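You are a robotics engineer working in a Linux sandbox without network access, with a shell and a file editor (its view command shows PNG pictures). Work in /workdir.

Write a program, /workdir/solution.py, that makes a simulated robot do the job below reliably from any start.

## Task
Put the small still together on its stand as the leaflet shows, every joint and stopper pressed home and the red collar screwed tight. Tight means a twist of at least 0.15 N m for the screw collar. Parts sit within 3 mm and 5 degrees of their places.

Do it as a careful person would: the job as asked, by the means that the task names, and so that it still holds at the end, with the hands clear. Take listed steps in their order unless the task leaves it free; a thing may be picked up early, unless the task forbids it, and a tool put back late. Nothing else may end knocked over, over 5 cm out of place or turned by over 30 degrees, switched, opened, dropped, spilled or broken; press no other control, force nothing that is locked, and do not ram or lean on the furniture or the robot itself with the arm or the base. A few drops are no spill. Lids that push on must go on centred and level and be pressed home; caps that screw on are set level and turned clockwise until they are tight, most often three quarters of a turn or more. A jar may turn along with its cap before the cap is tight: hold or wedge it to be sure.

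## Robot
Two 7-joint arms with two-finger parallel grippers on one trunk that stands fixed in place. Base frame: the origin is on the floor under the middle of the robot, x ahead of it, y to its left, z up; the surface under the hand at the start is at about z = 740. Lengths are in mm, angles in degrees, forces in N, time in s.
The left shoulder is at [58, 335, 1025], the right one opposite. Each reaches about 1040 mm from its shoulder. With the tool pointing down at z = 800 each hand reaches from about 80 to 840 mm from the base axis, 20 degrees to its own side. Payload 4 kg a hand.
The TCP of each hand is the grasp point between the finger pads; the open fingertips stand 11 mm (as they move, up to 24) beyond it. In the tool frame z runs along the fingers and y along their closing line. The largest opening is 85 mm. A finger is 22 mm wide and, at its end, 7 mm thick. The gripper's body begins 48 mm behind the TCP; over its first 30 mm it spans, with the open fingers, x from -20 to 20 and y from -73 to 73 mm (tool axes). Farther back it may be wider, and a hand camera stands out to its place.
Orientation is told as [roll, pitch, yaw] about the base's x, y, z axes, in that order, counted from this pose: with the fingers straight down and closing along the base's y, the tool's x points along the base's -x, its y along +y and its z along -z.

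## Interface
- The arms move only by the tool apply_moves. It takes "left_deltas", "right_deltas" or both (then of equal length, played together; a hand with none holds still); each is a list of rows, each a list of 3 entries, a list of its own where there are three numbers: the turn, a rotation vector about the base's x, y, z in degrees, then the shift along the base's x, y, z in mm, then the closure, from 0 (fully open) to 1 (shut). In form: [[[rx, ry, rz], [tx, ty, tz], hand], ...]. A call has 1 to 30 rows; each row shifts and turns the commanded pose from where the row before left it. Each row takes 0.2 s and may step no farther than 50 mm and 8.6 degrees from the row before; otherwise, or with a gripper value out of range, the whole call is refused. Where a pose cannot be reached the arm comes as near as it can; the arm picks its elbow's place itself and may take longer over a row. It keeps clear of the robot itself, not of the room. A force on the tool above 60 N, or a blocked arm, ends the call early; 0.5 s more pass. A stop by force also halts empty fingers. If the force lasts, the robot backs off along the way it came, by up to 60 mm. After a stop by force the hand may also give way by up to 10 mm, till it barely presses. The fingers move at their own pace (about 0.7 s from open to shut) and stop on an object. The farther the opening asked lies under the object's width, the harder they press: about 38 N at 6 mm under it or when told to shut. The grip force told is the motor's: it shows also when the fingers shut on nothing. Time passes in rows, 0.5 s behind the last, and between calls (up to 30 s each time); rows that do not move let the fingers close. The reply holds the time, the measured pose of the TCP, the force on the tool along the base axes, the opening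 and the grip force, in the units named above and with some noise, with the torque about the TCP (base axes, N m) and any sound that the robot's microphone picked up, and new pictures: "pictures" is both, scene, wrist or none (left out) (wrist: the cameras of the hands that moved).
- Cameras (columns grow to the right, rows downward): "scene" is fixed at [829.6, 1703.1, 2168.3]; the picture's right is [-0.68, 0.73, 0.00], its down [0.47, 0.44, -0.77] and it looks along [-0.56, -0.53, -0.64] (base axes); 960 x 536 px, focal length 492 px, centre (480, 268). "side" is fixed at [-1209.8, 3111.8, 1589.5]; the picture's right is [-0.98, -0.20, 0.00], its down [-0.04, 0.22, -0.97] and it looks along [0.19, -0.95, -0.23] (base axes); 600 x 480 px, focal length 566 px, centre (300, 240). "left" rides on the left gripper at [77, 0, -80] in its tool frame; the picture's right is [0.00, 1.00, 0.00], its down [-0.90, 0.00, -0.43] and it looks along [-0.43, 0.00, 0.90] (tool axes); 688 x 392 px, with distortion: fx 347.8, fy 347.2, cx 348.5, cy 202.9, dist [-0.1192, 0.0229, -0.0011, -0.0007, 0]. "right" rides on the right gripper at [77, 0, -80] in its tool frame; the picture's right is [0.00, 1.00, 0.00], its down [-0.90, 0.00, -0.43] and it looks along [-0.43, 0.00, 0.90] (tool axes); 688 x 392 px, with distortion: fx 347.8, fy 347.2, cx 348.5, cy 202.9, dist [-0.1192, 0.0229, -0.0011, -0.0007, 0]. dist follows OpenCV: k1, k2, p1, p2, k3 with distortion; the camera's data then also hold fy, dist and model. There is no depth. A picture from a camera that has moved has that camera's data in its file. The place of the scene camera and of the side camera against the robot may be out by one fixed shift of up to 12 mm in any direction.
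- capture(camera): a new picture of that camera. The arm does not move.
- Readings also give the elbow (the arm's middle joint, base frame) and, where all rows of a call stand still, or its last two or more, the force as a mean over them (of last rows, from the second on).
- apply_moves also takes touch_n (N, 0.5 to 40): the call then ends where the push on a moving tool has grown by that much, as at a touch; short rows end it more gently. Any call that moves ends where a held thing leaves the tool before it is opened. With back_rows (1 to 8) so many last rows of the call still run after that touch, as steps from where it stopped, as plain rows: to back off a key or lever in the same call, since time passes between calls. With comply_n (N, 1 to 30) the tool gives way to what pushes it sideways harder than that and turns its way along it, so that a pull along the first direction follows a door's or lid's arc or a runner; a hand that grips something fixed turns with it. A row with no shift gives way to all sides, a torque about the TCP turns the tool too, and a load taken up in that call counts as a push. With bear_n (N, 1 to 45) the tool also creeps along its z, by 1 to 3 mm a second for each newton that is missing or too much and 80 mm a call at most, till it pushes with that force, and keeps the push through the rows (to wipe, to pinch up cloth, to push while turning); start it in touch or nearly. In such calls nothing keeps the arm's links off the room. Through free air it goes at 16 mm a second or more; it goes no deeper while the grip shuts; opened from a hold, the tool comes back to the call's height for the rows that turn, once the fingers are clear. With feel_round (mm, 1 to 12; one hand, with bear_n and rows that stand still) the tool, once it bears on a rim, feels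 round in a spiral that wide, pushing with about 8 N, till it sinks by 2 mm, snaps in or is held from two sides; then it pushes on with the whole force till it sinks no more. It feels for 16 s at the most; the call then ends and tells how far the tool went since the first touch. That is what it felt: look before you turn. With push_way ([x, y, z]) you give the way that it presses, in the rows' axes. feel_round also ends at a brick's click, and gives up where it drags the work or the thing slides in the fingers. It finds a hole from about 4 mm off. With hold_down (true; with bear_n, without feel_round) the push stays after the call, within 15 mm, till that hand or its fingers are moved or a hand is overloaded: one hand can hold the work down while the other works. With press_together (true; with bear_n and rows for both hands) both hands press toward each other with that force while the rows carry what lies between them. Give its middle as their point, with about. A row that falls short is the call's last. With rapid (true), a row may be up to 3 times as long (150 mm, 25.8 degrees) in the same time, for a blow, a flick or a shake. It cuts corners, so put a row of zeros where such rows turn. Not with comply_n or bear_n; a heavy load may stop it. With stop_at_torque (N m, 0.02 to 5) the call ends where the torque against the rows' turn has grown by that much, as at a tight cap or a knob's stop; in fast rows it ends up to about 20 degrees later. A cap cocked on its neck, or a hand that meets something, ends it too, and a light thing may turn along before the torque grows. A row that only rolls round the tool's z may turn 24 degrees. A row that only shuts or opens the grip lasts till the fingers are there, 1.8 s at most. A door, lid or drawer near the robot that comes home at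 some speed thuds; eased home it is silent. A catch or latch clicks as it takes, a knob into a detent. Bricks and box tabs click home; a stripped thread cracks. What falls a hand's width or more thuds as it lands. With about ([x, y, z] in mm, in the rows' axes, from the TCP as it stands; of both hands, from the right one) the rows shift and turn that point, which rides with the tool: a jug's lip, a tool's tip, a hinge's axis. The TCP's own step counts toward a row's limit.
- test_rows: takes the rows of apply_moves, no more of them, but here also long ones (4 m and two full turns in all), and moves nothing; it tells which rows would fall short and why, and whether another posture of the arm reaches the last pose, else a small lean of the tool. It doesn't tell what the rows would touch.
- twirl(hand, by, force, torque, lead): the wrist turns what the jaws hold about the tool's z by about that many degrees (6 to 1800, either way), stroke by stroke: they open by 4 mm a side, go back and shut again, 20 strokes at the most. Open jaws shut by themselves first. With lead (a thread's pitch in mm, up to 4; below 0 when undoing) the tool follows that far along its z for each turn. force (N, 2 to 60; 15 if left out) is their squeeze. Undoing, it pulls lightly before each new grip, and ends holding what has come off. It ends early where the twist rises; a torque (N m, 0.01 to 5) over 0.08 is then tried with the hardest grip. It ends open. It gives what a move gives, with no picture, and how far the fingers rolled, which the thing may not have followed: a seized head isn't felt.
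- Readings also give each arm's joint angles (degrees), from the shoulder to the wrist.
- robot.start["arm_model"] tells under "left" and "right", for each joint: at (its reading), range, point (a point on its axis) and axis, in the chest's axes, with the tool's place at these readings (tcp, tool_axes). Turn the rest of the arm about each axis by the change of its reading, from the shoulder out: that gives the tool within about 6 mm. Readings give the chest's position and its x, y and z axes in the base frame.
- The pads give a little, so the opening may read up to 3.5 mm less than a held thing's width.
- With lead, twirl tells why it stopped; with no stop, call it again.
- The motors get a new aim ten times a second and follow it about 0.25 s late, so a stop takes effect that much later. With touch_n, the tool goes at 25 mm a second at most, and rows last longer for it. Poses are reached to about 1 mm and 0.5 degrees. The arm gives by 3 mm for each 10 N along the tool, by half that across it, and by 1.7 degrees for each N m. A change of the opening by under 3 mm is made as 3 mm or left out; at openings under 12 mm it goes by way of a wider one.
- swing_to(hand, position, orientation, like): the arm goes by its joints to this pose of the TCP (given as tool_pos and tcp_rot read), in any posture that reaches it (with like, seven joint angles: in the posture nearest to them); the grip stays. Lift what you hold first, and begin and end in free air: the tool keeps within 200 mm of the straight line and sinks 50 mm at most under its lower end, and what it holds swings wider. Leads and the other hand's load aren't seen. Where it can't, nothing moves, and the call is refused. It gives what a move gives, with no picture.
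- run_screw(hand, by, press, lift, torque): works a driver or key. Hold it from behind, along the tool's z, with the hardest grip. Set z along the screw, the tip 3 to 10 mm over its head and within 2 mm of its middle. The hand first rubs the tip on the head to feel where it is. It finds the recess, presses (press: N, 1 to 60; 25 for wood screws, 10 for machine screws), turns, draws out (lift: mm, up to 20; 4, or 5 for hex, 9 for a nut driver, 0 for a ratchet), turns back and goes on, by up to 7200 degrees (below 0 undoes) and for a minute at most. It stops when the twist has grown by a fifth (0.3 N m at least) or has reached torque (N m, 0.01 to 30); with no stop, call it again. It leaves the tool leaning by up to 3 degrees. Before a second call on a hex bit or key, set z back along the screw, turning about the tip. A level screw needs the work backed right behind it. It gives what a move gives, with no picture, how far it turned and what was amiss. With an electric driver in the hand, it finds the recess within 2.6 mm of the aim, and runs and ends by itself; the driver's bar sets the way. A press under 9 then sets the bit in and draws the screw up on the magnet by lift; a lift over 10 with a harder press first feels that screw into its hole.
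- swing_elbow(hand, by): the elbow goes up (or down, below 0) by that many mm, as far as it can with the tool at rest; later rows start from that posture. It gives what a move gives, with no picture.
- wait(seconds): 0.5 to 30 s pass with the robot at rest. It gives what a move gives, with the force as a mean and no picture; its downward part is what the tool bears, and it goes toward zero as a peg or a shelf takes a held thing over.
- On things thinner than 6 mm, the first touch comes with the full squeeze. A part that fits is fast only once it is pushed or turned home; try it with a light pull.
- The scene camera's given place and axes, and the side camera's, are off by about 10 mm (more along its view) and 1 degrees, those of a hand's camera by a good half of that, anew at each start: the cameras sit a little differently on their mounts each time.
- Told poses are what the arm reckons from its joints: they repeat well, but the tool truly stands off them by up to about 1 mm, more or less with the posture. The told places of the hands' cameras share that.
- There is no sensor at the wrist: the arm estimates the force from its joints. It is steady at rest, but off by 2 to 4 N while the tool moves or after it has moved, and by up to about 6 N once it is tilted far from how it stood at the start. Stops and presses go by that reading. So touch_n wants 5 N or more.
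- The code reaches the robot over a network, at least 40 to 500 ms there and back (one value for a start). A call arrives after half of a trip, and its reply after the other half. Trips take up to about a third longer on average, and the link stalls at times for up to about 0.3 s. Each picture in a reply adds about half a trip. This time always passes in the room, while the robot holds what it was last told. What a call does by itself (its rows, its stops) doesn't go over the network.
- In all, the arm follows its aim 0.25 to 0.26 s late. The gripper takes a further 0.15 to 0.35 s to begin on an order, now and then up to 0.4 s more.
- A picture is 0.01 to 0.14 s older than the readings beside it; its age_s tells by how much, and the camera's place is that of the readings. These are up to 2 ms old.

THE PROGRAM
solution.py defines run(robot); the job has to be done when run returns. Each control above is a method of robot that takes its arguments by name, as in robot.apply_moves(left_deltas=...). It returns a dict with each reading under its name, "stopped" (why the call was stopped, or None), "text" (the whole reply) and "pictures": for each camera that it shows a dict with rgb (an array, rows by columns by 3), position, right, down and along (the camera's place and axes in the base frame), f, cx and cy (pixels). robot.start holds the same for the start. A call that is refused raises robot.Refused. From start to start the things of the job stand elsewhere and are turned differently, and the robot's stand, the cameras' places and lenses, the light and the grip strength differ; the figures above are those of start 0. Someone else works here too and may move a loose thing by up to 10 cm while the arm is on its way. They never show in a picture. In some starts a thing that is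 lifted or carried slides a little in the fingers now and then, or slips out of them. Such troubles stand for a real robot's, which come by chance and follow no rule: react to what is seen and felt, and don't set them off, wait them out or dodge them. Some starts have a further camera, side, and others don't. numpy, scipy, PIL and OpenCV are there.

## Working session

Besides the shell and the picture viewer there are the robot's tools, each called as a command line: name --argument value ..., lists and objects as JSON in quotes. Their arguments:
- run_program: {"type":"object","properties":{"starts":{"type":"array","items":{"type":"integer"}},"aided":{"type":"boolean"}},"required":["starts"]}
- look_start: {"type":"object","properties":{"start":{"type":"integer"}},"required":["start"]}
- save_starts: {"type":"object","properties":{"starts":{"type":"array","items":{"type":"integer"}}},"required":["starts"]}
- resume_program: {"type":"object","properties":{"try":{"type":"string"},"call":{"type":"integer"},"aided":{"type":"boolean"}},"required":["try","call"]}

Start 0 reads:
clock: 0.0
left_tool_pos: [536.6, 279.6, 992.3]
left_tcp_rot: [0.0, 0.0, 0.1]
left_wrist_force: [0.0, 0.0, 0.0]
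left_torque: [0.0, 0.0, 0.0]
left_finger_gap: 85.1
left_grip_force: 0.1
left_joint angles: [-26.4, 37.0, -57.4, 81.9, 31.1, 78.0, 147.9]
left_elbow: [279.0, 447.9, 1364.0]
right_tool_pos: [483.7, -247.3, 1054.3]
right_tcp_rot: [0.1, -0.1, 0.0]
right_wrist_force: [0.0, 0.0, 0.0]
right_torque: [0.0, 0.0, 0.0]
right_finger_gap: 85.1
right_grip_force: 0.0
right_joint angles: [-28.4, 29.0, -63.6, 83.2, 25.9, 83.6, 144.9]
right_elbow: [231.0, -432.9, 1396.1]
chest position: [-0.1, 0.1, 1024.8]
chest axes: [[1.0, 0.0004, 0.0], [-0.0004, 1.0, 0.0], [0.0, 0.0, 1.0]]
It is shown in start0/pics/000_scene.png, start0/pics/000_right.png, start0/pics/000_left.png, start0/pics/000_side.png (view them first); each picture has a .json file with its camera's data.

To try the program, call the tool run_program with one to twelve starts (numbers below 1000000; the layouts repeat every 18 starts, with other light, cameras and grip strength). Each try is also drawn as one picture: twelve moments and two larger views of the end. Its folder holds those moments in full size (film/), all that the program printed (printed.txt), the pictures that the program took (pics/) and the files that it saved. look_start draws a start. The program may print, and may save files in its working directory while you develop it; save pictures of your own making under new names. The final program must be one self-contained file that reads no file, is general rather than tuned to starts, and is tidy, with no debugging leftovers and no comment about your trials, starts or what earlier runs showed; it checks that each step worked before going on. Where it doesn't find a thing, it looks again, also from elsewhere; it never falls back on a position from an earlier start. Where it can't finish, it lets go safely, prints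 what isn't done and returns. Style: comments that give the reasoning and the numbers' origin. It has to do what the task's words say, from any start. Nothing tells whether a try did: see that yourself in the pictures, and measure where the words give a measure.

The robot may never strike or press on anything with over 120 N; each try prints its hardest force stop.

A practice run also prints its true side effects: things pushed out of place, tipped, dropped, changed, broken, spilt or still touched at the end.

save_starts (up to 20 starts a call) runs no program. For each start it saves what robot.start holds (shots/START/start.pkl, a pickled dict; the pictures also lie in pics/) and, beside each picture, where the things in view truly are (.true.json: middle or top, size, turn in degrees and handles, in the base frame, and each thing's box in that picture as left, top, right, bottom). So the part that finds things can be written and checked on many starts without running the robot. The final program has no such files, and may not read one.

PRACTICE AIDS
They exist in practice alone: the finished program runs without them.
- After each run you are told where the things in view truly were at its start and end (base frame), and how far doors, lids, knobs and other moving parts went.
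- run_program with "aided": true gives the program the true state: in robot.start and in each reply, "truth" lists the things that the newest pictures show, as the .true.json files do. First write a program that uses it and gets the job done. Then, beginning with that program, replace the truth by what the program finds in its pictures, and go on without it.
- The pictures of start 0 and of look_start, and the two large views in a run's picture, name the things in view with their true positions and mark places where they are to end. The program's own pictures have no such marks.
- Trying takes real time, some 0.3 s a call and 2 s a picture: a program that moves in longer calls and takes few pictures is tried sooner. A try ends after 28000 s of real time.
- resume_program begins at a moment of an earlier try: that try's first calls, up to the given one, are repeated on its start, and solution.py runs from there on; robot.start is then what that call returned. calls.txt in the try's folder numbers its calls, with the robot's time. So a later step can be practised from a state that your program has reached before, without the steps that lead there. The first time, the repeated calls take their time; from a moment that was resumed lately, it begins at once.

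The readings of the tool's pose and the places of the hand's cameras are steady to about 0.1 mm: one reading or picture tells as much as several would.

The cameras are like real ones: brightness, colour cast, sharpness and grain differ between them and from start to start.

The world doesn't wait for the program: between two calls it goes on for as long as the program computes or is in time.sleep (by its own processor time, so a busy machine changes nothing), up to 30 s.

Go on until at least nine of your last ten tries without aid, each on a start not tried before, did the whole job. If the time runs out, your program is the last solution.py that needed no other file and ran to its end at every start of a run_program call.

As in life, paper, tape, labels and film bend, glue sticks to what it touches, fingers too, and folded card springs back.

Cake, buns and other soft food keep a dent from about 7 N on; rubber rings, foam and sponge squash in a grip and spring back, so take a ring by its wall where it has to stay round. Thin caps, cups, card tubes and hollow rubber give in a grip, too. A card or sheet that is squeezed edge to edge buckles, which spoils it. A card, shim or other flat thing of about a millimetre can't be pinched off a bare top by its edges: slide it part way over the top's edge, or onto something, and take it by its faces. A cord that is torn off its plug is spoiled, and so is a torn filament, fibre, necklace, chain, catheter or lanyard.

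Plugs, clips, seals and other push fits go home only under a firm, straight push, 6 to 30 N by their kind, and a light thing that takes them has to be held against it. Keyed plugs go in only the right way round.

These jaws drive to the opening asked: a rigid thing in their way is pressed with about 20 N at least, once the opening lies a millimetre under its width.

```bash
cd /workdir; ls -laR . | head -60; nproc; free -g
```

```text
.:
total 16
drwxr-xr-x  4 agent agent 4096 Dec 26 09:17 .
drwxr-xr-x 22 root  root  4096 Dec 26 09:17 ..
drwxr-xr-x  2 agent agent 4096 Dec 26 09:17 pics
drwxr-xr-x  3 agent agent 4096 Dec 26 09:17 start0

./pics:
total 8
drwxr-xr-x 2 agent agent 4096 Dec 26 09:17 .
drwxr-xr-x 4 agent agent 4096 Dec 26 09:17 ..

./start0:
total 12
drwxr-xr-x 3 agent agent 4096 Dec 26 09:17 .
drwxr-xr-x 4 agent agent 4096 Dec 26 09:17 ..
drwxr-xr-x 2 agent agent 4096 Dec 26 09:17 pics

./start0/pics:
total 1892
drwxr-xr-x 2 agent agent   4096 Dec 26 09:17 .
drwxr-xr-x 3 agent agent   4096 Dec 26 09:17 ..
-rw-r--r-- 1 agent agent    269 Jan  1  1970 000_left.json
-rw-r--r-- 1 agent agent 399965 Jan  1  1970 000_left.png
-rw-r--r-- 1 agent agent    274 Jan  1  1970 000_right.json
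-rw-r--r-- 1 agent agent 343822 Jan  1  1970 000_right.png
-rw-r--r-- 1 agent agent    193 Jan  1  1970 000_scene.json
-rw-r--r-- 1 agent agent 713606 Jan  1  1970 000_scene.png
-rw-r--r-- 1 agent agent    200 Jan  1  1970 000_side.json
-rw-r--r-- 1 agent agent 447706 Jan  1  1970 000_side.png
2
               total        used        free      shared  buff/cache   available
Mem:               3           0           3           0           0           3
Swap:              0           0           0
```

View /workdir/start0/pics/000_scene.png

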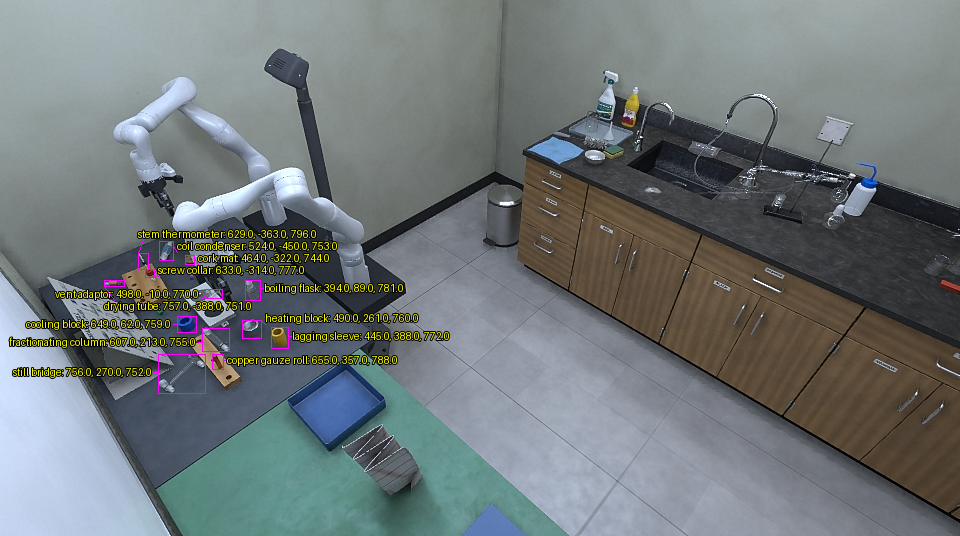

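View /workdir/start0/pics/000_right.png

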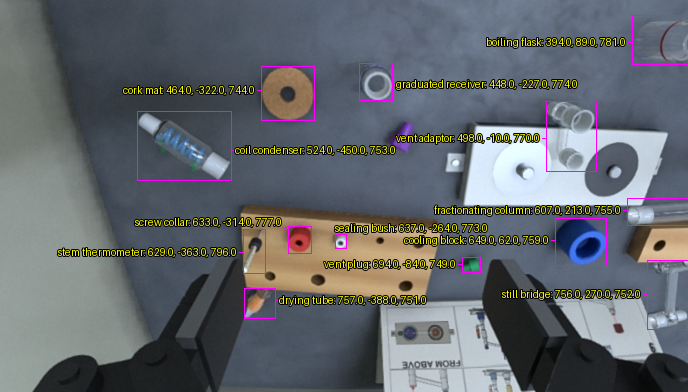

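View /workdir/start0/pics/000_left.png

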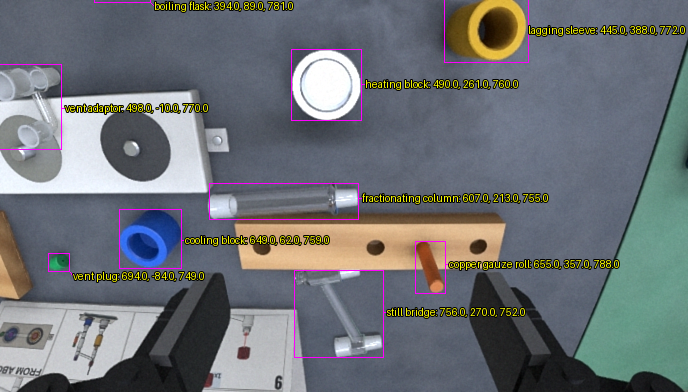

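View /workdir/start0/pics/000_side.png

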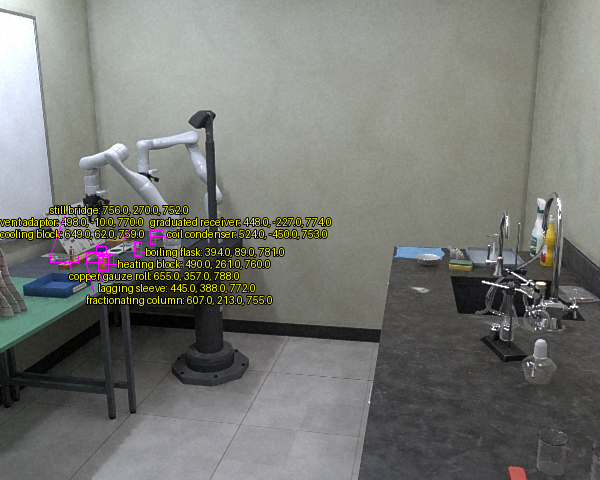

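save_starts --starts '[0,1,2,3,4,5,6,7,8,9,10,11,12,13,14,15,16,17]'

```text
shots/0: start.pkl, pics/000_scene.true.json, pics/000_right.true.json, pics/000_left.true.json, pics/000_side.true.json
shots/1: start.pkl, pics/000_scene.true.json, pics/000_right.true.json, pics/000_left.true.json, pics/000_side.true.json
shots/2: start.pkl, pics/000_scene.true.json, pics/000_right.true.json, pics/000_left.true.json, pics/000_side.true.json
shots/3: start.pkl, pics/000_scene.true.json, pics/000_right.true.json, pics/000_left.true.json, pics/000_side.true.json
shots/4: start.pkl, pics/000_scene.true.json, pics/000_right.true.json, pics/000_left.true.json, pics/000_side.true.json
shots/5: start.pkl, pics/000_scene.true.json, pics/000_right.true.json, pics/000_left.true.json, pics/000_side.true.json
shots/6: start.pkl, pics/000_scene.true.json, pics/000_right.true.json, pics/000_left.true.json, pics/000_side.true.json
shots/7: start.pkl, pics/000_scene.true.json, pics/000_right.true.json, pics/000_left.true.json, pics/000_side.true.json
shots/8: start.pkl, pics/000_scene.true.json, pics/000_right.true.json, pics/000_left.true.json, pics/000_side.true.json
shots/9: start.pkl, pics/000_scene.true.json, pics/000_right.true.json, pics/000_left.true.json, pics/000_side.true.json
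shots/10: start.pkl, pics/000_scene.true.json, pics/000_right.true.json, pics/000_left.true.json, pics/000_side.true.json
shots/11: start.pkl, pics/000_scene.true.json, pics/000_right.true.json, pics/000_left.true.json, pics/000_side.true.json
shots/12: start.pkl, pics/000_scene.true.json, pics/000_right.true.json, pics/000_left.true.json, pics/000_side.true.json
shots/13: start.pkl, pics/000_scene.true.json, pics/000_right.true.json, pics/000_left.true.json, pics/000_side.true.json
shots/14: start.pkl, pics/000_scene.true.json, pics/000_right.true.json, pics/000_left.true.json, pics/000_side.true.json
shots/15: start.pkl, pics/000_scene.true.json, pics/000_right.true.json, pics/000_left.true.json, pics/000_side.true.json
shots/16: start.pkl, pics/000_scene.true.json, pics/000_right.true.json, pics/000_left.true.json, pics/000_side.true.json
shots/17: start.pkl, pics/000_scene.true.json, pics/000_right.true.json, pics/000_left.true.json, pics/000_side.true.json
```

```bash
cd /workdir; cat start0/pics/*.json; python3 -c "import sys,cv2,scipy,numpy,PIL;print(sys.version,cv2.__version__,scipy.__version__,numpy.__version__,PIL.__version__)"; pip list 2>/dev/null; which gcc g++ cc
```

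```text
{"position": [460.6, 279.5, 1072.9], "right": [-0.0013, 1.0, 0.0011], "down": [0.9028, 0.0007, 0.43], "along": [0.43, 0.0016, -0.9028], "f": 347.8, "cx": 348.5, "cy": 202.9, "fy": 347.2, "dist": [-0.1192, 0.0229, -0.0011, -0.0007, 0], "model": "radial", "age_s": 0.101}{"position": [407.3, -248.3, 1133.3], "right": [-0.0008, 1.0, 0.0029], "down": [0.9024, -0.0005, 0.4309], "along": [0.4309, 0.003, -0.9024], "f": 347.8, "cx": 348.5, "cy": 202.9, "fy": 347.2, "dist": [-0.1192, 0.0229, -0.0011, -0.0007, 0], "model": "radial", "age_s": 0.099}{"position": [829.6, 1703.1, 2168.3], "right": [-0.6847, 0.7288, 0.0], "down": [0.4664, 0.4382, -0.7684], "along": [-0.56, -0.5262, -0.64], "f": 492.5, "cx": 480.0, "cy": 268.0, "age_s": 0.109}{"position": [-1209.8, 3111.8, 1589.5], "right": [-0.9801, -0.1985, 0.0], "down": [-0.0448, 0.2212, -0.9742], "along": [0.1934, -0.9548, -0.2257], "f": 566.4, "cx": 300.0, "cy": 240.0, "age_s": 0.119}3.13.15 (main, Aug  5 2026, 12:25:43) [GCC 15.3.0] 4.12.0 1.16.1 2.3.5 12.3.0which: no gcc in (/usr/local/sbin:/usr/local/bin:/usr/sbin:/usr/bin:/sbin:/bin)
which: no g++ in (/usr/local/sbin:/usr/local/bin:/usr/sbin:/usr/bin:/sbin:/bin)
which: no cc in (/usr/local/sbin:/usr/local/bin:/usr/sbin:/usr/bin:/sbin:/bin)
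```

```bash
cd /workdir; ls -R shots/0; cat shots/0/pics/000_scene.true.json; echo; python3 -c "
import pickle
d=pickle.load(open('shots/0/start.pkl','rb'))
for k,v in d.items():
    if k=='pictures':
        for c,p in v.items(): print(c,{a:(b if a!='rgb' else b.shape) for a,b in p.items()})
    else: print(k,repr(v))
"
```

```text
shots/0:
pics
start.pkl

shots/0/pics:
000_left.json
000_left.png
000_left.true.json
000_right.json
000_right.png
000_right.true.json
000_scene.json
000_scene.png
000_scene.true.json
000_side.json
000_side.png
000_side.true.json
{"time_s": 0.0, "things": [{"name": "heating block", "centre": [490.0, 261.0, 760.0], "size": [57.0, 57.0, 40.0], "yaw": -61.0, "tilt": 0, "foot_top_z": [740.0, 780.0], "box": [242, 320, 261, 338]}, {"name": "boiling flask", "centre": [394.0, 89.0, 781.0], "size": [40.0, 40.0, 82.0], "yaw": -167.0, "tilt": 0, "foot_top_z": [740.0, 822.0], "box": [245, 280, 260, 300]}, {"name": "copper gauze roll", "centre": [655.0, 357.0, 788.0], "size": [14.0, 14.0, 88.0], "yaw": -90.0, "tilt": 0, "foot_top_z": [744.0, 832.0], "box": [212, 354, 223, 369]}, {"name": "lagging sleeve", "centre": [445.0, 388.0, 772.0], "size": [44.0, 44.0, 65.0], "yaw": -128.0, "tilt": 0, "foot_top_z": [740.0, 805.0], "box": [271, 327, 288, 348]}, {"name": "cork mat", "centre": [464.0, -322.0, 744.0], "size": [58.0, 58.0, 8.0], "yaw": 90.0, "tilt": 0, "foot_top_z": [740.0, 748.0], "box": [185, 255, 194, 264]}, {"name": "cooling block", "centre": [649.0, 62.0, 759.0], "size": [52.0, 52.0, 38.0], "yaw": -50.0, "tilt": 0, "foot_top_z": [740.0, 778.0], "box": [177, 316, 196, 332]}, {"name": "graduated receiver", "centre": [448.0, -227.0, 774.0], "size": [32.0, 32.0, 68.0], "yaw": -18.0, "tilt": 0, "foot_top_z": [740.0, 808.0]}, {"name": "sealing bush", "centre":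 [637.0, -264.0, 773.0], "size": [13.0, 13.0, 14.0], "yaw": -95.0, "tilt": 0, "foot_top_z": [766.0, 780.0]}, {"name": "stem thermometer", "centre": [629.0, -363.0, 796.0], "size": [14.0, 14.0, 104.0], "yaw": -95.0, "tilt": 0, "foot_top_z": [744.0, 848.0], "box": [138, 253, 148, 269]}, {"name": "fractionating column", "centre": [607.0, 213.0, 755.0], "size": [33.0, 33.0, 151.0], "yaw": -85.0, "tilt": 92, "foot_top_z": [736.0, 774.0], "box": [202, 328, 229, 351]}, {"name": "vent adaptor", "centre": [498.0, -10.0, 770.0], "size": [67.0, 24.0, 61.0], "yaw": 8.0, "tilt": 2, "foot_top_z": [738.0, 802.0], "box": [205, 289, 222, 298]}, {"name": "coil condenser", "centre": [524.0, -450.0, 753.0], "size": [32.0, 46.0, 109.0], "yaw": -36.0, "tilt": 90, "foot_top_z": [729.0, 777.0], "box": [159, 241, 173, 260]}, {"name": "drying tube", "centre": [757.0, -388.0, 751.0], "size": [22.0, 22.0, 69.0], "yaw": -37.0, "tilt": 90, "foot_top_z": [740.0, 762.0], "box": [104, 280, 124, 286]}, {"name": "vent plug", "centre": [694.0, -84.0, 749.0], "size": [18.0, 18.0, 22.0], "yaw": -67.0, "tilt": 90, "foot_top_z": [740.0, 758.0]}, {"name": "still bridge", "centre": [756.0, 270.0, 752.0], "size": [144.0, 24.0, 80.0], "yaw": 11.0, "tilt": 90, "foot_top_z": [740.0, 764.0], "box": [158, 354, 205, 393]}, {"name": "screw collar", "centre": [633.0, -314.0, 777.0], "size": [26.0, 26.0, 21.0], "yaw": -95.0, "tilt": 0, "foot_top_z": [766.0, 787.0], "box": [145, 269, 154, 277]}]}
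stopped None
text 'clock: 0.0\nleft_tool_pos: [536.6, 279.6, 992.3]\nleft_tcp_rot: [0.0, 0.0, 0.1]\nleft_wrist_force: [0.0, 0.0, 0.0]\nleft_torque: [0.0, 0.0, 0.0]\nleft_finger_gap: 85.1\nleft_grip_force: 0.1\nleft_joint angles: [-26.4, 37.0, -57.4, 81.9, 31.1, 78.0, 147.9]\nleft_elbow: [279.0, 447.9, 1364.0]\nright_tool_pos: [483.7, -247.3, 1054.3]\nright_tcp_rot: [0.1, -0.1, 0.0]\nright_wrist_force: [0.0, 0.0, 0.0]\nright_torque: [0.0, 0.0, 0.0]\nright_finger_gap: 85.1\nright_grip_force: 0.0\nright_joint angles: [-28.4, 29.0, -63.6, 83.2, 25.9, 83.6, 144.9]\nright_elbow: [231.0, -432.9, 1396.1]\nchest position: [-0.1, 0.1, 1024.8]\nchest axes: [[1.0, 0.0004, 0.0], [-0.0004, 1.0, 0.0], [0.0, 0.0, 1.0]]'
clock 0.0
left_tool_pos [536.6, 279.6, 992.3]
left_tcp_rot [0.0, 0.0, 0.1]
left_wrist_force [0.0, 0.0, 0.0]
left_torque [0.0, 0.0, 0.0]
left_finger_gap 85.1
left_grip_force 0.1
left_joint angles [-26.4, 37.0, -57.4, 81.9, 31.1, 78.0, 147.9]
left_elbow [279.0, 447.9, 1364.0]
right_tool_pos [483.7, -247.3, 1054.3]
right_tcp_rot [0.1, -0.1, 0.0]
right_wrist_force [0.0, 0.0, 0.0]
right_torque [0.0, 0.0, 0.0]
right_finger_gap 85.1
right_grip_force 0.0
right_joint angles [-28.4, 29.0, -63.6, 83.2, 25.9, 83.6, 144.9]
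right_elbow [231.0, -432.9, 1396.1]
chest position [-0.1, 0.1, 1024.8]
chest axes [[1.0, 0.0004, 0.0], [-0.0004, 1.0, 0.0], [0.0, 0.0, 1.0]]
scene {'position': array([ 829.6, 1703.1, 2168.3]), 'right': array([-0.6847,  0.7288,  0.    ]), 'down': array([ 0.4664,  0.4382, -0.7684]), 'along': array([-0.56  , -0.5262, -0.64  ]), 'f': 492.5, 'cx': 480.0, 'cy': 268.0, 'age_s': 0.109, 'rgb': (536, 960, 3)}
right {'position': array([ 407.3, -248.3, 1133.3]), 'right': array([-8.0e-04,  1.0e+00,  2.9e-03]), 'down': array([ 9.024e-01, -5.000e-04,  4.309e-01]), 'along': array([ 0.4309,  0.003 , -0.9024]), 'f': 347.8, 'cx': 348.5, 'cy': 202.9, 'fy': 347.2, 'dist': array([-0.1192,  0.0229, -0.0011, -0.0007,  0.    ]), 'model': 'radial', 'age_s': 0.099, 'rgb': (392, 688, 3)}
left {'position': array([ 460.6,  279.5, 1072.9]), 'right': array([-0.0013,  1.    ,  0.0011]), 'down': array([9.028e-01, 7.000e-04, 4.300e-01]), 'along': array([ 0.43  ,  0.0016, -0.9028]), 'f': 347.8, 'cx': 348.5, 'cy': 202.9, 'fy': 347.2, 'dist': array([-0.1192,  0.0229, -0.0011, -0.0007,  0.    ]), 'model': 'radial', 'age_s': 0.101, 'rgb': (392, 688, 3)}
side {'position': array([-1209.8,  3111.8,  1589.5]), 'right': array([-0.9801, -0.1985,  0.    ]), 'down': array([-0.0448,  0.2212, -0.9742]), 'along': array([ 0.1934, -0.9548, -0.2257]), 'f': 566.4, 'cx': 300.0, 'cy': 240.0, 'age_s': 0.119, 'rgb': (480, 600, 3)}
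arm_model {'left': {'at': [-26.39, 36.96, -57.36, 81.9, 31.15, 77.99, 147.87], 'range': [[-175.0, 175.0], [-126.0, 126.0], [-175.0, 175.0], [2.0, 145.0], [-175.0, 175.0], [-117.0, 117.0], [-175.0, 175.0]], 'point': [[60.0, 330.0, -128.4], [57.6, 334.8, 0.0], [168.1, 396.7, 168.1], [279.1, 448.0, 339.4], [449.5, 334.7, 299.2], [537.2, 279.5, 277.1], [537.0, 279.3, 109.7]], 'axis': [[0.0, 0.0, -1.0], [-0.4444, 0.8958, 0.0], [0.5386, 0.2672, 0.799], [0.363, 0.7822, -0.5063], [0.8286, -0.5195, -0.2084], [0.5311, 0.8473, -0.0005], [-0.0005, -0.0003, -1.0]], 'slides': [False, False, False, False, False, False, False], 'tcp': [536.9, 279.3, -32.4], 'tool_axes': [[-1.0, -0.0008, 0.0005], [-0.0008, 1.0, -0.0003], [-0.0005, -0.0003, -1.0]]}, 'right': {'at': [-28.42, 29.02, -63.63, 83.18, 25.89, 83.58, 144.92], 'range': [[-175.0, 175.0], [-126.0, 126.0], [-175.0, 175.0], [2.0, 145.0], [-175.0, 175.0], [-117.0, 117.0], [-175.0, 175.0]], 'point': [[60.0, -330.0, -128.4], [57.4, -334.7, 0.0], [144.2, -388.9, 184.0], [230.9, -432.6, 370.7], [397.3, -308.6, 350.5], [483.4, -248.0, 338.9], [483.4, -247.6, 171.4]], 'axis': [[0.0, 0.0, 1.0], [0.4759, 0.8795, 0.0], [-0.4266, 0.2309, -0.8745], [-0.4777, 0.7635, 0.4346], [-0.8132, -0.5714, 0.1101], [-0.5749, 0.8183, 0.0007], [-0.001, -0.0015, 1.0]], 'slides': [False, False, False, False, False, False, False], 'tcp': [483.6, -247.3, 29.4], 'tool_axes': [[-1.0, -0.0001, -0.001], [-0.0001, 1.0, 0.0015], [0.001, 0.0015, -1.0]]}}
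```

```bash
cd /workdir; mkdir -p tools tmp; cat > tools/montage.py <<'EOF'
import sys,cv2,numpy as np
def montage(files,out,cols=2,scale=1.0):
    ims=[cv2.imread(f) if isinstance(f,str) else f for f in files]
    ims=[cv2.resize(i,None,fx=scale,fy=scale,interpolation=cv2.INTER_CUBIC if scale>1 else cv2.INTER_AREA) for i in ims]
    h=max(i.shape[0] for i in ims);w=max(i.shape[1] for i in ims)
    rows=(len(ims)+cols-1)//cols
    M=np.zeros((rows*h,cols*w,3),np.uint8)
    for k,i in enumerate(ims):
        M[(k//cols)*h:(k//cols)*h+i.shape[0],(k%cols)*w:(k%cols)*w+i.shape[1]]=i
    cv2.imwrite(out,M)
if __name__=='__main__':
    montage(sys.argv[4:],sys.argv[1],int(sys.argv[2]),float(sys.argv[3]))
EOF
python3 tools/montage.py tmp/m.png 2 1 shots/{1,2,3,4}/pics/000_{right,left}.png
python3 - <<'EOF'
import json,glob
for s in range(18):
    th={}
    for f in glob.glob(f'/workdir/shots/{s}/pics/*.true.json'):
        for t in json.load(open(f))['things']: th[t['name']]=t
    print(s,len(th))
    if s<4:
      for n,t in sorted(th.items()): print('   ',n,t['centre'],t['size'],t['yaw'],t['tilt'],t['foot_top_z'],{k:v for k,v in t.items() if k not in('name','centre','size','yaw','tilt','foot_top_z','box')})
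EOF
```

```text
0 16
    boiling flask [394.0, 89.0, 781.0] [40.0, 40.0, 82.0] -167.0 0 [740.0, 822.0] {}
    coil condenser [524.0, -450.0, 753.0] [32.0, 46.0, 109.0] -36.0 90 [729.0, 777.0] {}
    cooling block [649.0, 62.0, 759.0] [52.0, 52.0, 38.0] -50.0 0 [740.0, 778.0] {}
    copper gauze roll [655.0, 357.0, 788.0] [14.0, 14.0, 88.0] -90.0 0 [744.0, 832.0] {}
    cork mat [464.0, -322.0, 744.0] [58.0, 58.0, 8.0] 90.0 0 [740.0, 748.0] {}
    drying tube [757.0, -388.0, 751.0] [22.0, 22.0, 69.0] -37.0 90 [740.0, 762.0] {}
    fractionating column [607.0, 213.0, 755.0] [33.0, 33.0, 151.0] -85.0 92 [736.0, 774.0] {}
    graduated receiver [448.0, -227.0, 774.0] [32.0, 32.0, 68.0] -18.0 0 [740.0, 808.0] {}
    heating block [490.0, 261.0, 760.0] [57.0, 57.0, 40.0] -61.0 0 [740.0, 780.0] {}
    lagging sleeve [445.0, 388.0, 772.0] [44.0, 44.0, 65.0] -128.0 0 [740.0, 805.0] {}
    screw collar [633.0, -314.0, 777.0] [26.0, 26.0, 21.0] -95.0 0 [766.0, 787.0] {}
    sealing bush [637.0, -264.0, 773.0] [13.0, 13.0, 14.0] -95.0 0 [766.0, 780.0] {}
    stem thermometer [629.0, -363.0, 796.0] [14.0, 14.0, 104.0] -95.0 0 [744.0, 848.0] {}
    still bridge [756.0, 270.0, 752.0] [144.0, 24.0, 80.0] 11.0 90 [740.0, 764.0] {}
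    vent adaptor [498.0, -10.0, 770.0] [67.0, 24.0, 61.0] 8.0 2 [738.0, 802.0] {}
    vent plug [694.0, -84.0, 749.0] [18.0, 18.0, 22.0] -67.0 90 [740.0, 758.0] {}
1 16
    boiling flask [480.0, 345.0, 781.0] [40.0, 40.0, 82.0] 82.0 0 [740.0, 822.0] {}
    coil condenser [657.0, -456.0, 753.0] [32.0, 46.0, 109.0] -118.0 90 [729.0, 777.0] {}
    cooling block [505.0, -28.0, 759.0] [52.0, 52.0, 38.0] 15.0 0 [740.0, 778.0] {}
    copper gauze roll [681.0, 293.0, 788.0] [14.0, 14.0, 88.0] -92.0 0 [744.0, 832.0] {}
    cork mat [520.0, -166.0, 744.0] [58.0, 58.0, 8.0] -37.0 0 [740.0, 748.0] {}
    drying tube [526.0, -372.0, 751.0] [22.0, 22.0, 69.0] 16.0 90 [740.0, 762.0] {}
    fractionating column [806.0, 400.0, 755.0] [33.0, 33.0, 151.0] -77.0 92 [736.0, 774.0] {}
    graduated receiver [703.0, -63.0, 774.0] [32.0, 32.0, 68.0] -144.0 0 [740.0, 808.0] {}
    heating block [613.0, 579.0, 760.0] [57.0, 57.0, 40.0] -149.0 0 [740.0, 780.0] {}
    lagging sleeve [465.0, 196.0, 772.0] [44.0, 44.0, 65.0] -40.0 0 [740.0, 805.0] {}
    screw collar [627.0, -277.0, 777.0] [26.0, 26.0, 21.0] -92.0 0 [766.0, 787.0] {}
    sealing bush [629.0, -227.0, 773.0] [13.0, 13.0, 14.0] -92.0 0 [766.0, 780.0] {}
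    stem thermometer [626.0, -327.0, 796.0] [14.0, 14.0, 104.0] -92.0 0 [744.0, 848.0] {}
    still bridge [465.0, 497.0, 752.0] [144.0, 24.0, 80.0] 16.0 90 [740.0, 764.0] {}
    vent adaptor [756.0, -171.0, 751.0] [67.0, 24.0, 61.0] -137.0 90 [737.0, 765.0] {}
    vent plug [533.0, -190.0, 757.0] [18.0, 18.0, 22.0] -109.0 90 [748.0, 766.0] {}
2 16
    boiling flask [722.0, 237.0, 781.0] [40.0, 40.0, 82.0] -114.0 0 [740.0, 822.0] {}
    coil condenser [386.0, -281.0, 753.0] [32.0, 46.0, 109.0] -104.0 90 [729.0, 777.0] {}
    cooling block [439.0, -2.0, 759.0] [52.0, 52.0, 38.0] 50.0 0 [740.0, 778.0] {}
    copper gauze roll [626.0, 313.0, 788.0] [14.0, 14.0, 88.0] -85.0 0 [744.0, 832.0] {}
    cork mat [415.0, -121.0, 744.0] [58.0, 58.0, 8.0] 146.0 0 [740.0, 748.0] {}
    drying tube [561.0, -390.0, 751.0] [22.0, 22.0, 69.0] -71.0 90 [740.0, 762.0] {}
    fractionating column [542.0, 324.0, 755.0] [33.0, 33.0, 151.0] 81.0 92 [736.0, 774.0] {}
    graduated receiver [834.0, -290.0, 774.0] [32.0, 32.0, 68.0] 176.0 0 [740.0, 808.0] {}
    heating block [354.0, 195.0, 760.0] [57.0, 57.0, 40.0] 7.0 0 [740.0, 780.0] {}
    lagging sleeve [492.0, 445.0, 772.0] [44.0, 44.0, 65.0] 140.0 0 [740.0, 805.0] {}
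    screw collar [629.0, -324.0, 777.0] [26.0, 26.0, 21.0] -93.0 0 [766.0, 787.0] {}
    sealing bush [632.0, -274.0, 773.0] [13.0, 13.0, 14.0] -93.0 0 [766.0, 780.0] {}
    stem thermometer [627.0, -374.0, 796.0] [14.0, 14.0, 104.0] -93.0 0 [744.0, 848.0] {}
    still bridge [332.0, 314.0, 752.0] [144.0, 24.0, 80.0] -169.0 90 [740.0, 764.0] {}
    vent adaptor [652.0, -74.0, 751.0] [67.0, 24.0, 61.0] 145.0 90 [737.0, 765.0] {}
    vent plug [612.0, 30.0, 749.0] [18.0, 18.0, 22.0] -18.0 90 [740.0, 758.0] {}
3 16
    boiling flask [488.0, 243.0, 781.0] [40.0, 40.0, 82.0] 94.0 0 [740.0, 822.0] {}
    coil condenser [384.0, -161.0, 753.0] [32.0, 46.0, 109.0] 100.0 90 [729.0, 777.0] {}
    cooling block [449.0, -509.0, 759.0] [52.0, 52.0, 38.0] -69.0 0 [740.0, 778.0] {}
    copper gauze roll [655.0, 257.0, 788.0] [14.0, 14.0, 88.0] -90.0 0 [744.0, 832.0] {}
    cork mat [781.0, -581.0, 744.0] [58.0, 58.0, 8.0] 11.0 0 [740.0, 748.0] {}
    drying tube [614.0, -156.0, 751.0] [22.0, 22.0, 69.0] -112.0 90 [740.0, 762.0] {}
    fractionating column [713.0, 420.0, 755.0] [33.0, 33.0, 151.0] -23.0 92 [736.0, 774.0] {}
    graduated receiver [573.0, -423.0, 774.0] [32.0, 32.0, 68.0] -127.0 0 [740.0, 808.0] {}
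    heating block [458.0, 127.0, 760.0] [57.0, 57.0, 40.0] 80.0 0 [740.0, 780.0] {}
    lagging sleeve [583.0, 105.0, 772.0] [44.0, 44.0, 65.0] -85.0 0 [740.0, 805.0] {}
    screw collar [646.0, -426.0, 777.0] [26.0, 26.0, 21.0] -94.0 0 [766.0, 787.0] {}
    sealing bush [650.0, -376.0, 773.0] [13.0, 13.0, 14.0] -94.0 0 [766.0, 780.0] {}
    stem thermometer [643.0, -476.0, 796.0] [14.0, 14.0, 104.0] -94.0 0 [744.0, 848.0] {}
    still bridge [803.0, 232.0, 752.0] [144.0, 24.0, 80.0] -108.0 90 [740.0, 764.0] {}
    vent adaptor [618.0, -578.0, 751.0] [67.0, 24.0, 61.0] 65.0 90 [737.0, 765.0] {}
    vent plug [581.0, -329.0, 749.0] [18.0, 18.0, 22.0] -66.0 90 [740.0, 758.0] {}
4 16
5 16
6 16
7 16
8 16
9 16
10 16
11 16
12 16
13 16
14 16
15 16
16 16
17 16
```

View /workdir/tmp/m.png

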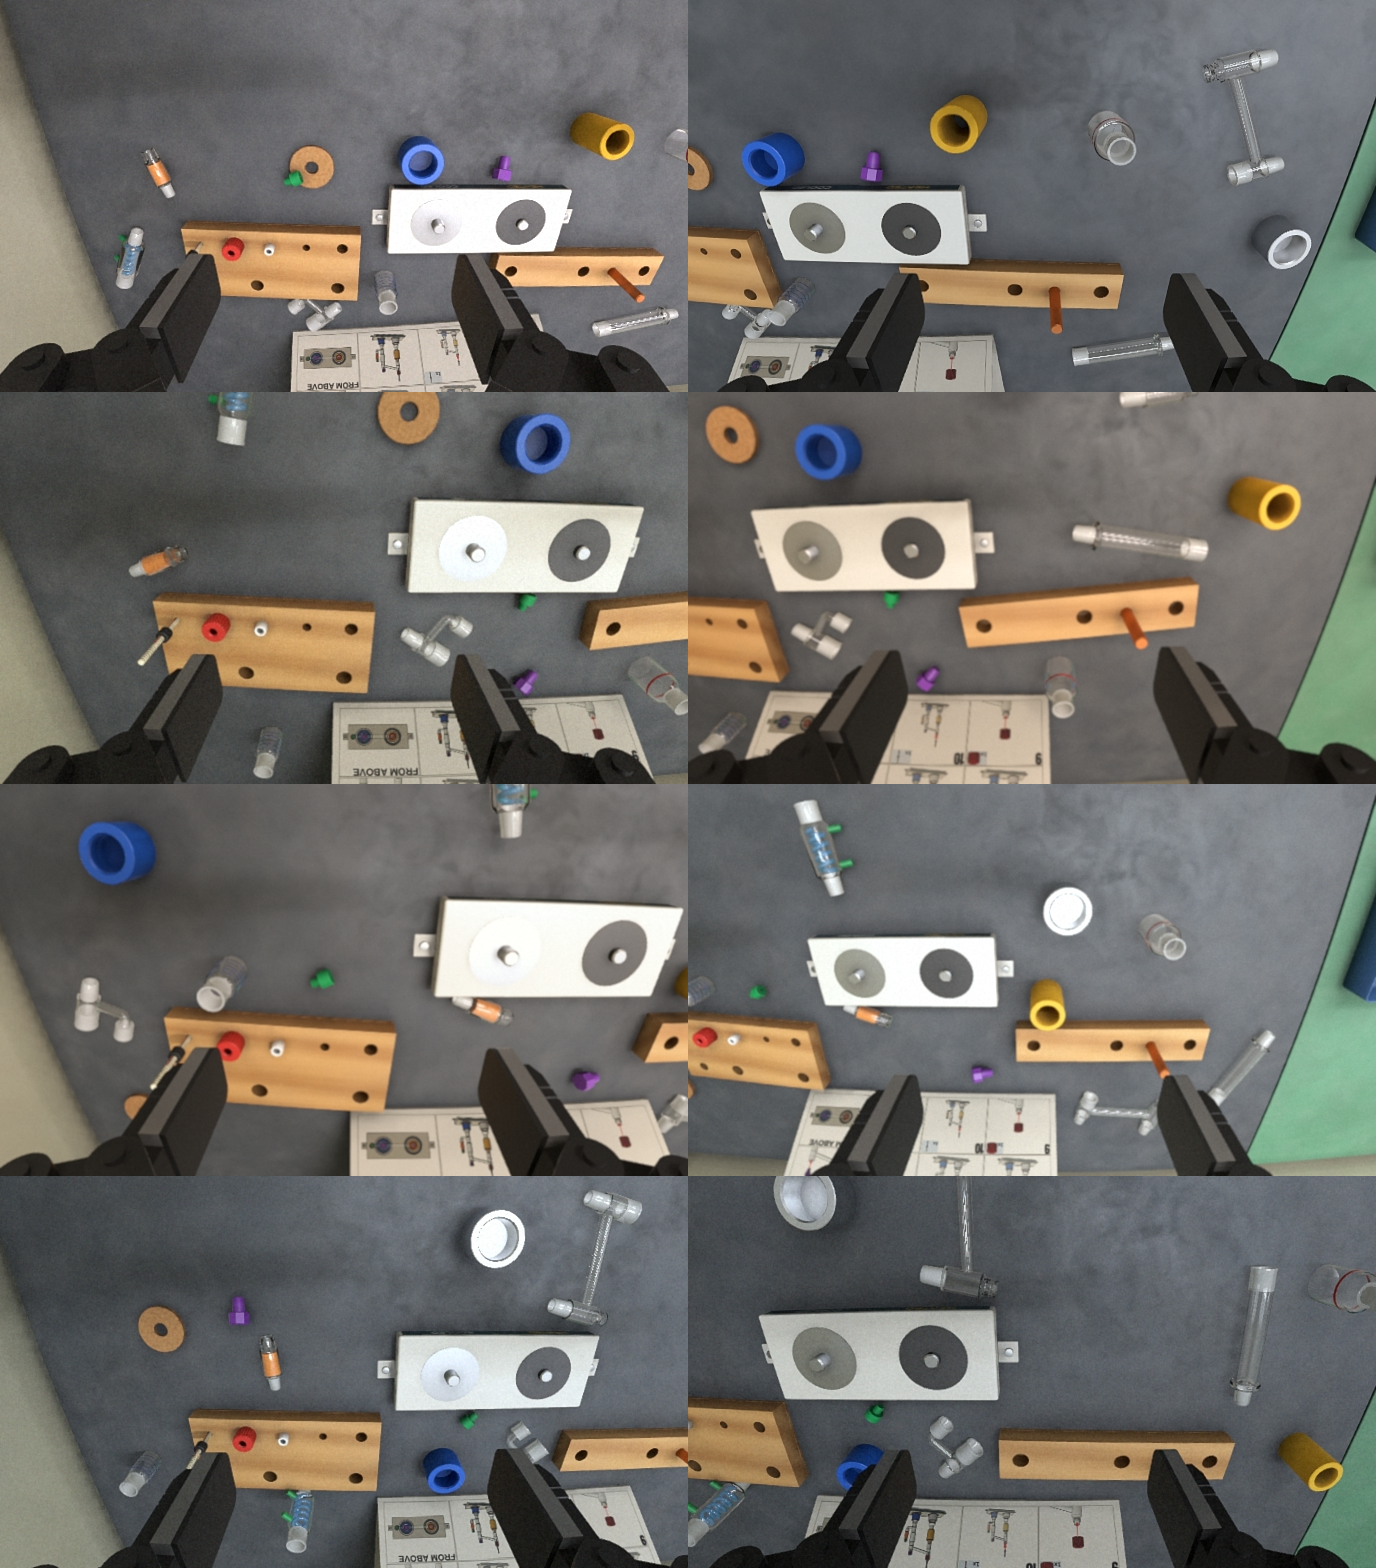

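```bash
cd /workdir; cat > tools/base.py <<'EOF'
import math
import numpy as np
import cv2
from scipy.spatial.transform import Rotation as Rot

DOWN = np.diag([-1.0, 1.0, -1.0])
def rpy_to_R(rpy): return Rot.from_euler('xyz', rpy, degrees=True).as_matrix() @ DOWN
def R_to_rpy(R): return Rot.from_matrix(R @ DOWN).as_euler('xyz', degrees=True)
def rotv(v): return Rot.from_rotvec(np.asarray(v,float), degrees=True).as_matrix()

class Arm:
    def __init__(s, robot, side):
        s.robot, s.side = robot, side
        s.take(robot.start); s.closure = 0.0
    def take(s, r):
        s.r = r
        s.p = np.array(r[s.side+'_tool_pos'], float); s.R = rpy_to_R(r[s.side+'_tcp_rot'])
    def go(s, p, R=None, closure=None, step=45, **kw):
        R = s.R if R is None else R
        if closure is not None: s.closure = closure
        d = np.asarray(p,float)-s.p
        w = Rot.from_matrix(R @ s.R.T).as_rotvec(degrees=True)
        n = max(1, int(math.ceil(max(np.linalg.norm(d)/step, np.linalg.norm(w)/8))))
        rows = [[list(w/n), list(d/n), s.closure]]*n
        for i in range(0,n,30):
            r = s.robot.apply_moves(**{s.side+'_deltas': rows[i:i+30]}, **kw)
            s.take(r)
            if r['stopped']: print('stopped', r['stopped']); break
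        return r
    def shot(s):
        return s.robot.capture(camera=s.side)['pictures'][s.side]
EOF
cat tools/base.py > solution.py; cat >> solution.py <<'EOF'

def run(robot):
    L, Rr = Arm(robot,'left'), Arm(robot,'right')
    L.go([450,450,1050])
    r=Rr.go([700,-50,1080], rpy_to_R([0,-15,0]))
    print(r['text'])
    r=robot.capture(camera='right'); print(r['text']); print(r.keys())
    for y in (-150,-40,70):
        r=Rr.go([800,y,1000], rpy_to_R([0,-20,0])); print(r['text']); Rr.shot()
    for y in (70,-40,-150):
        r=Rr.go([760,y,900], rpy_to_R([0,-20,0])); Rr.shot()
EOF
```

```text
(no output)
```

run_program --starts '[0]' --aided true

```text
start 0: the program ran to its end; ended at 14 s after 15 calls; force stops 0; side effects: none; picture: runs/002_start0/film.png
truly, at the start (base frame, mm): heating block middle [490.0, 261.0, 760.0], turned -61.0 degrees; boiling flask middle [394.0, 89.0, 781.0], turned -167.0 degrees; copper gauze roll middle [655.0, 357.0, 788.0], turned -90.0 degrees; lagging sleeve middle [445.0, 388.0, 772.0], turned -128.0 degrees; cork mat middle [464.0, -322.0, 744.0], turned 90.0 degrees; cooling block middle [649.0, 62.0, 759.0], turned -50.0 degrees; graduated receiver middle [448.0, -227.0, 774.0], turned -18.0 degrees; sealing bush middle [637.0, -264.0, 773.0], turned -95.0 degrees; stem thermometer middle [629.0, -363.0, 796.0], turned -95.0 degrees; fractionating column middle [607.0, 213.0, 755.0], turned -85.0 degrees; vent adaptor middle [498.0, -10.0, 770.0], turned 8.0 degrees; coil condenser middle [524.0, -450.0, 753.0], turned -36.0 degrees; drying tube middle [757.0, -388.0, 751.0], turned -37.0 degrees; vent plug middle [694.0, -84.0, 749.0], turned -67.0 degrees; still bridge middle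 [756.0, 270.0, 752.0], turned 11.0 degrees; screw collar middle [633.0, -314.0, 777.0], turned -95.0 degrees
truly, at the end (base frame, mm): heating block middle [490.0, 261.0, 760.0], turned -61.0 degrees; boiling flask middle [394.0, 89.0, 781.0], turned -167.0 degrees; copper gauze roll middle [655.0, 357.0, 788.0], turned -90.0 degrees; lagging sleeve middle [445.0, 388.0, 772.0], turned -128.0 degrees; cork mat middle [464.0, -322.0, 744.0], turned 90.0 degrees; cooling block middle [649.0, 62.0, 759.0], turned -50.0 degrees; graduated receiver middle [448.0, -227.0, 774.0], turned -18.0 degrees; fractionating column middle [607.0, 213.0, 755.0], turned -85.0 degrees; vent adaptor middle [498.0, -10.0, 770.0], turned 8.0 degrees; coil condenser middle [524.0, -450.0, 753.0], turned -36.0 degrees; drying tube middle [757.0, -388.0, 751.0], turned -37.0 degrees; vent plug middle [694.0, -84.0, 749.0], turned -67.0 degrees; still bridge middle [756.0, 270.0, 752.0], turned 11.0 degrees; screw collar middle [633.0, -314.0, 777.0], turned -95.0 degrees; joint stopper middle [511.0, -192.0, 751.0], turned 154.0 degrees; leaflet middle [858.0, 5.0, 873.0], turned -89.0 degrees
1049.8]
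left_tcp_rot: [0.0, 0.0, 0.1]
left_wrist_force: [-1.4, -1.4, -0.6]
left_torque: [0.16, -0.26, -0.09]
left_finger_gap: 85.1
left_grip_force: 0.0
left_joint angles: [-62.9, 30.7, -74.0, 87.8, 29.5, 83.9, 167.8]
left_elbow: [147.0, 520.8, 1389.9]
right_tool_pos: [800.5, -150.5, 1000.8]
right_tcp_rot: [-0.1, -20.1, 0.2]
right_wrist_force: [-0.3, 2.4, 1.5]
right_torque: [-0.1, 0.06, -0.17]
right_finger_gap: 85.1
right_grip_force: 0.0
right_joint angles: [6.7, 59.9, -45.4, 28.4, 47.6, 80.8, 153.3]
right_elbow: [420.1, -294.9, 1240.0]
right joints allow a turn about the tool's z of: [340.0, -20.0]
chest position: [-0.3, 0.1, 1024.8]
chest axes: [[1.0, 0.0, 0.0002], [0.0, 1.0, 0.0], [-0.0002, 0.0, 1.0]]
clock: 7.3
left_tool_pos: [450.9, 449.3, 1049.9]
left_tcp_rot: [0.0, 0.0, 0.1]
left_wrist_force: [0.2, -1.2, 0.3]
left_torque: [0.29, 0.05, -0.1]
left_finger_gap: 85.1
left_grip_force: 0.1
left_joint angles: [-62.9, 30.7, -74.0, 87.8, 29.5, 83.9, 167.8]
left_elbow: [146.0, 520.9, 1390.1]
right_tool_pos: [799.3, -61.8, 998.9]
right_tcp_rot: [-0.1, -20.4, 0.0]
right_wrist_force: [1.6, 0.5, 0.1]
right_torque: [0.17, 0.16, -0.15]
right_finger_gap: 85.1
right_grip_force: 0.0
right_joint angles: [22.9, 69.2, -41.1, 1.1, 49.0, 91.1, 157.8]
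right_elbow: [424.0, -184.0, 1178.0]
right hand out of reach, approached as far as the arm can: row 3 (row 3: joint 4 at its end (1 is at the shoulder); short by 22.0 mm and 0.0 degrees)
right joints allow a turn about the tool's z of: [330.0, -20.0]
chest position: [-0.1, 0.1, 1024.8]
chest axes: [[1.0, 0.0001, 0.0], [-0.0001, 1.0, 0.0], [0.0, 0.0, 1.0]]
clock: 8.1
left_tool_pos: [451.1, 448.9, 1049.9]
left_tcp_rot: [0.0, 0.0, 0.1]
left_wrist_force: [0.3, -1.1, 0.4]
left_torque: [0.29, 0.03, -0.14]
left_finger_gap: 85.1
left_grip_force: 0.1
left_joint angles: [-62.8, 30.7, -74.0, 87.7, 29.5, 83.9, 167.7]
left_elbow: [147.0, 521.1, 1390.1]
right_tool_pos: [797.5, -51.7, 997.9]
right_tcp_rot: [0.2, -20.8, -0.2]
right_wrist_force: [0.6, 0.3, 0.9]
right_torque: [0.46, 0.23, -0.2]
right_finger_gap: 85.1
right_grip_force: 0.0
right_joint angles: [23.3, 69.0, -41.0, 2.2, 48.9, 90.3, 156.5]
right_elbow: [422.1, -181.2, 1179.2]
right hand out of reach, approached as far as the arm can: row 1 (row 1: joint 4 at its end (1 is at the shoulder); short by 34.0 mm and 0.0 degrees)
right joints allow a turn about the tool's z of: [330.0, -20.0]
chest position: [-0.1, 0.1, 1024.8]
chest axes: [[1.0, 0.0, 0.0], [0.0, 1.0, 0.0], [0.0, 0.0, 1.0]]
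```

```bash
cd /workdir; ls runs runs/002_start0 runs/002_start0/pics; cat runs/002_start0/calls.txt | cut -c1-200; python3 - <<'EOF'
import cv2,glob,sys
sys.path.insert(0,'tools')
from montage import montage
fs=sorted(glob.glob('runs/002_start0/pics/*right.png'))
print(fs)
montage([cv2.rotate(cv2.imread(f),cv2.ROTATE_180) for f in fs],'tmp/m.png',2,1.0)
EOF
```

```text
runs:
002_start0

runs/002_start0:
calls.txt
film
film.png
pics
printed.txt
solution.py

runs/002_start0/pics:
000_left.json
000_left.png
000_right.json
000_right.png
000_scene.json
000_scene.png
000_side.json
000_side.png
003_right.json
003_right.png
006_right.json
006_right.png
008_right.json
008_right.png
010_right.json
010_right.png
012_right.json
012_right.png
015_right.json
015_right.png
017_right.json
017_right.png
1 2.4 s apply_moves
2 4.4 s apply_moves
3 4.5 s capture
4 5.8 s apply_moves
5 5.9 s capture
6 7.3 s apply_moves
7 7.3 s capture
8 8.1 s apply_moves
9 8.2 s capture
10 9.7 s apply_moves
11 9.8 s capture
12 12.1 s apply_moves
13 12.1 s capture
14 13.4 s apply_moves
15 13.5 s capture
['runs/002_start0/pics/000_right.png', 'runs/002_start0/pics/003_right.png', 'runs/002_start0/pics/006_right.png', 'runs/002_start0/pics/008_right.png', 'runs/002_start0/pics/010_right.png', 'runs/002_start0/pics/012_right.png', 'runs/002_start0/pics/015_right.png', 'runs/002_start0/pics/017_right.png']
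```

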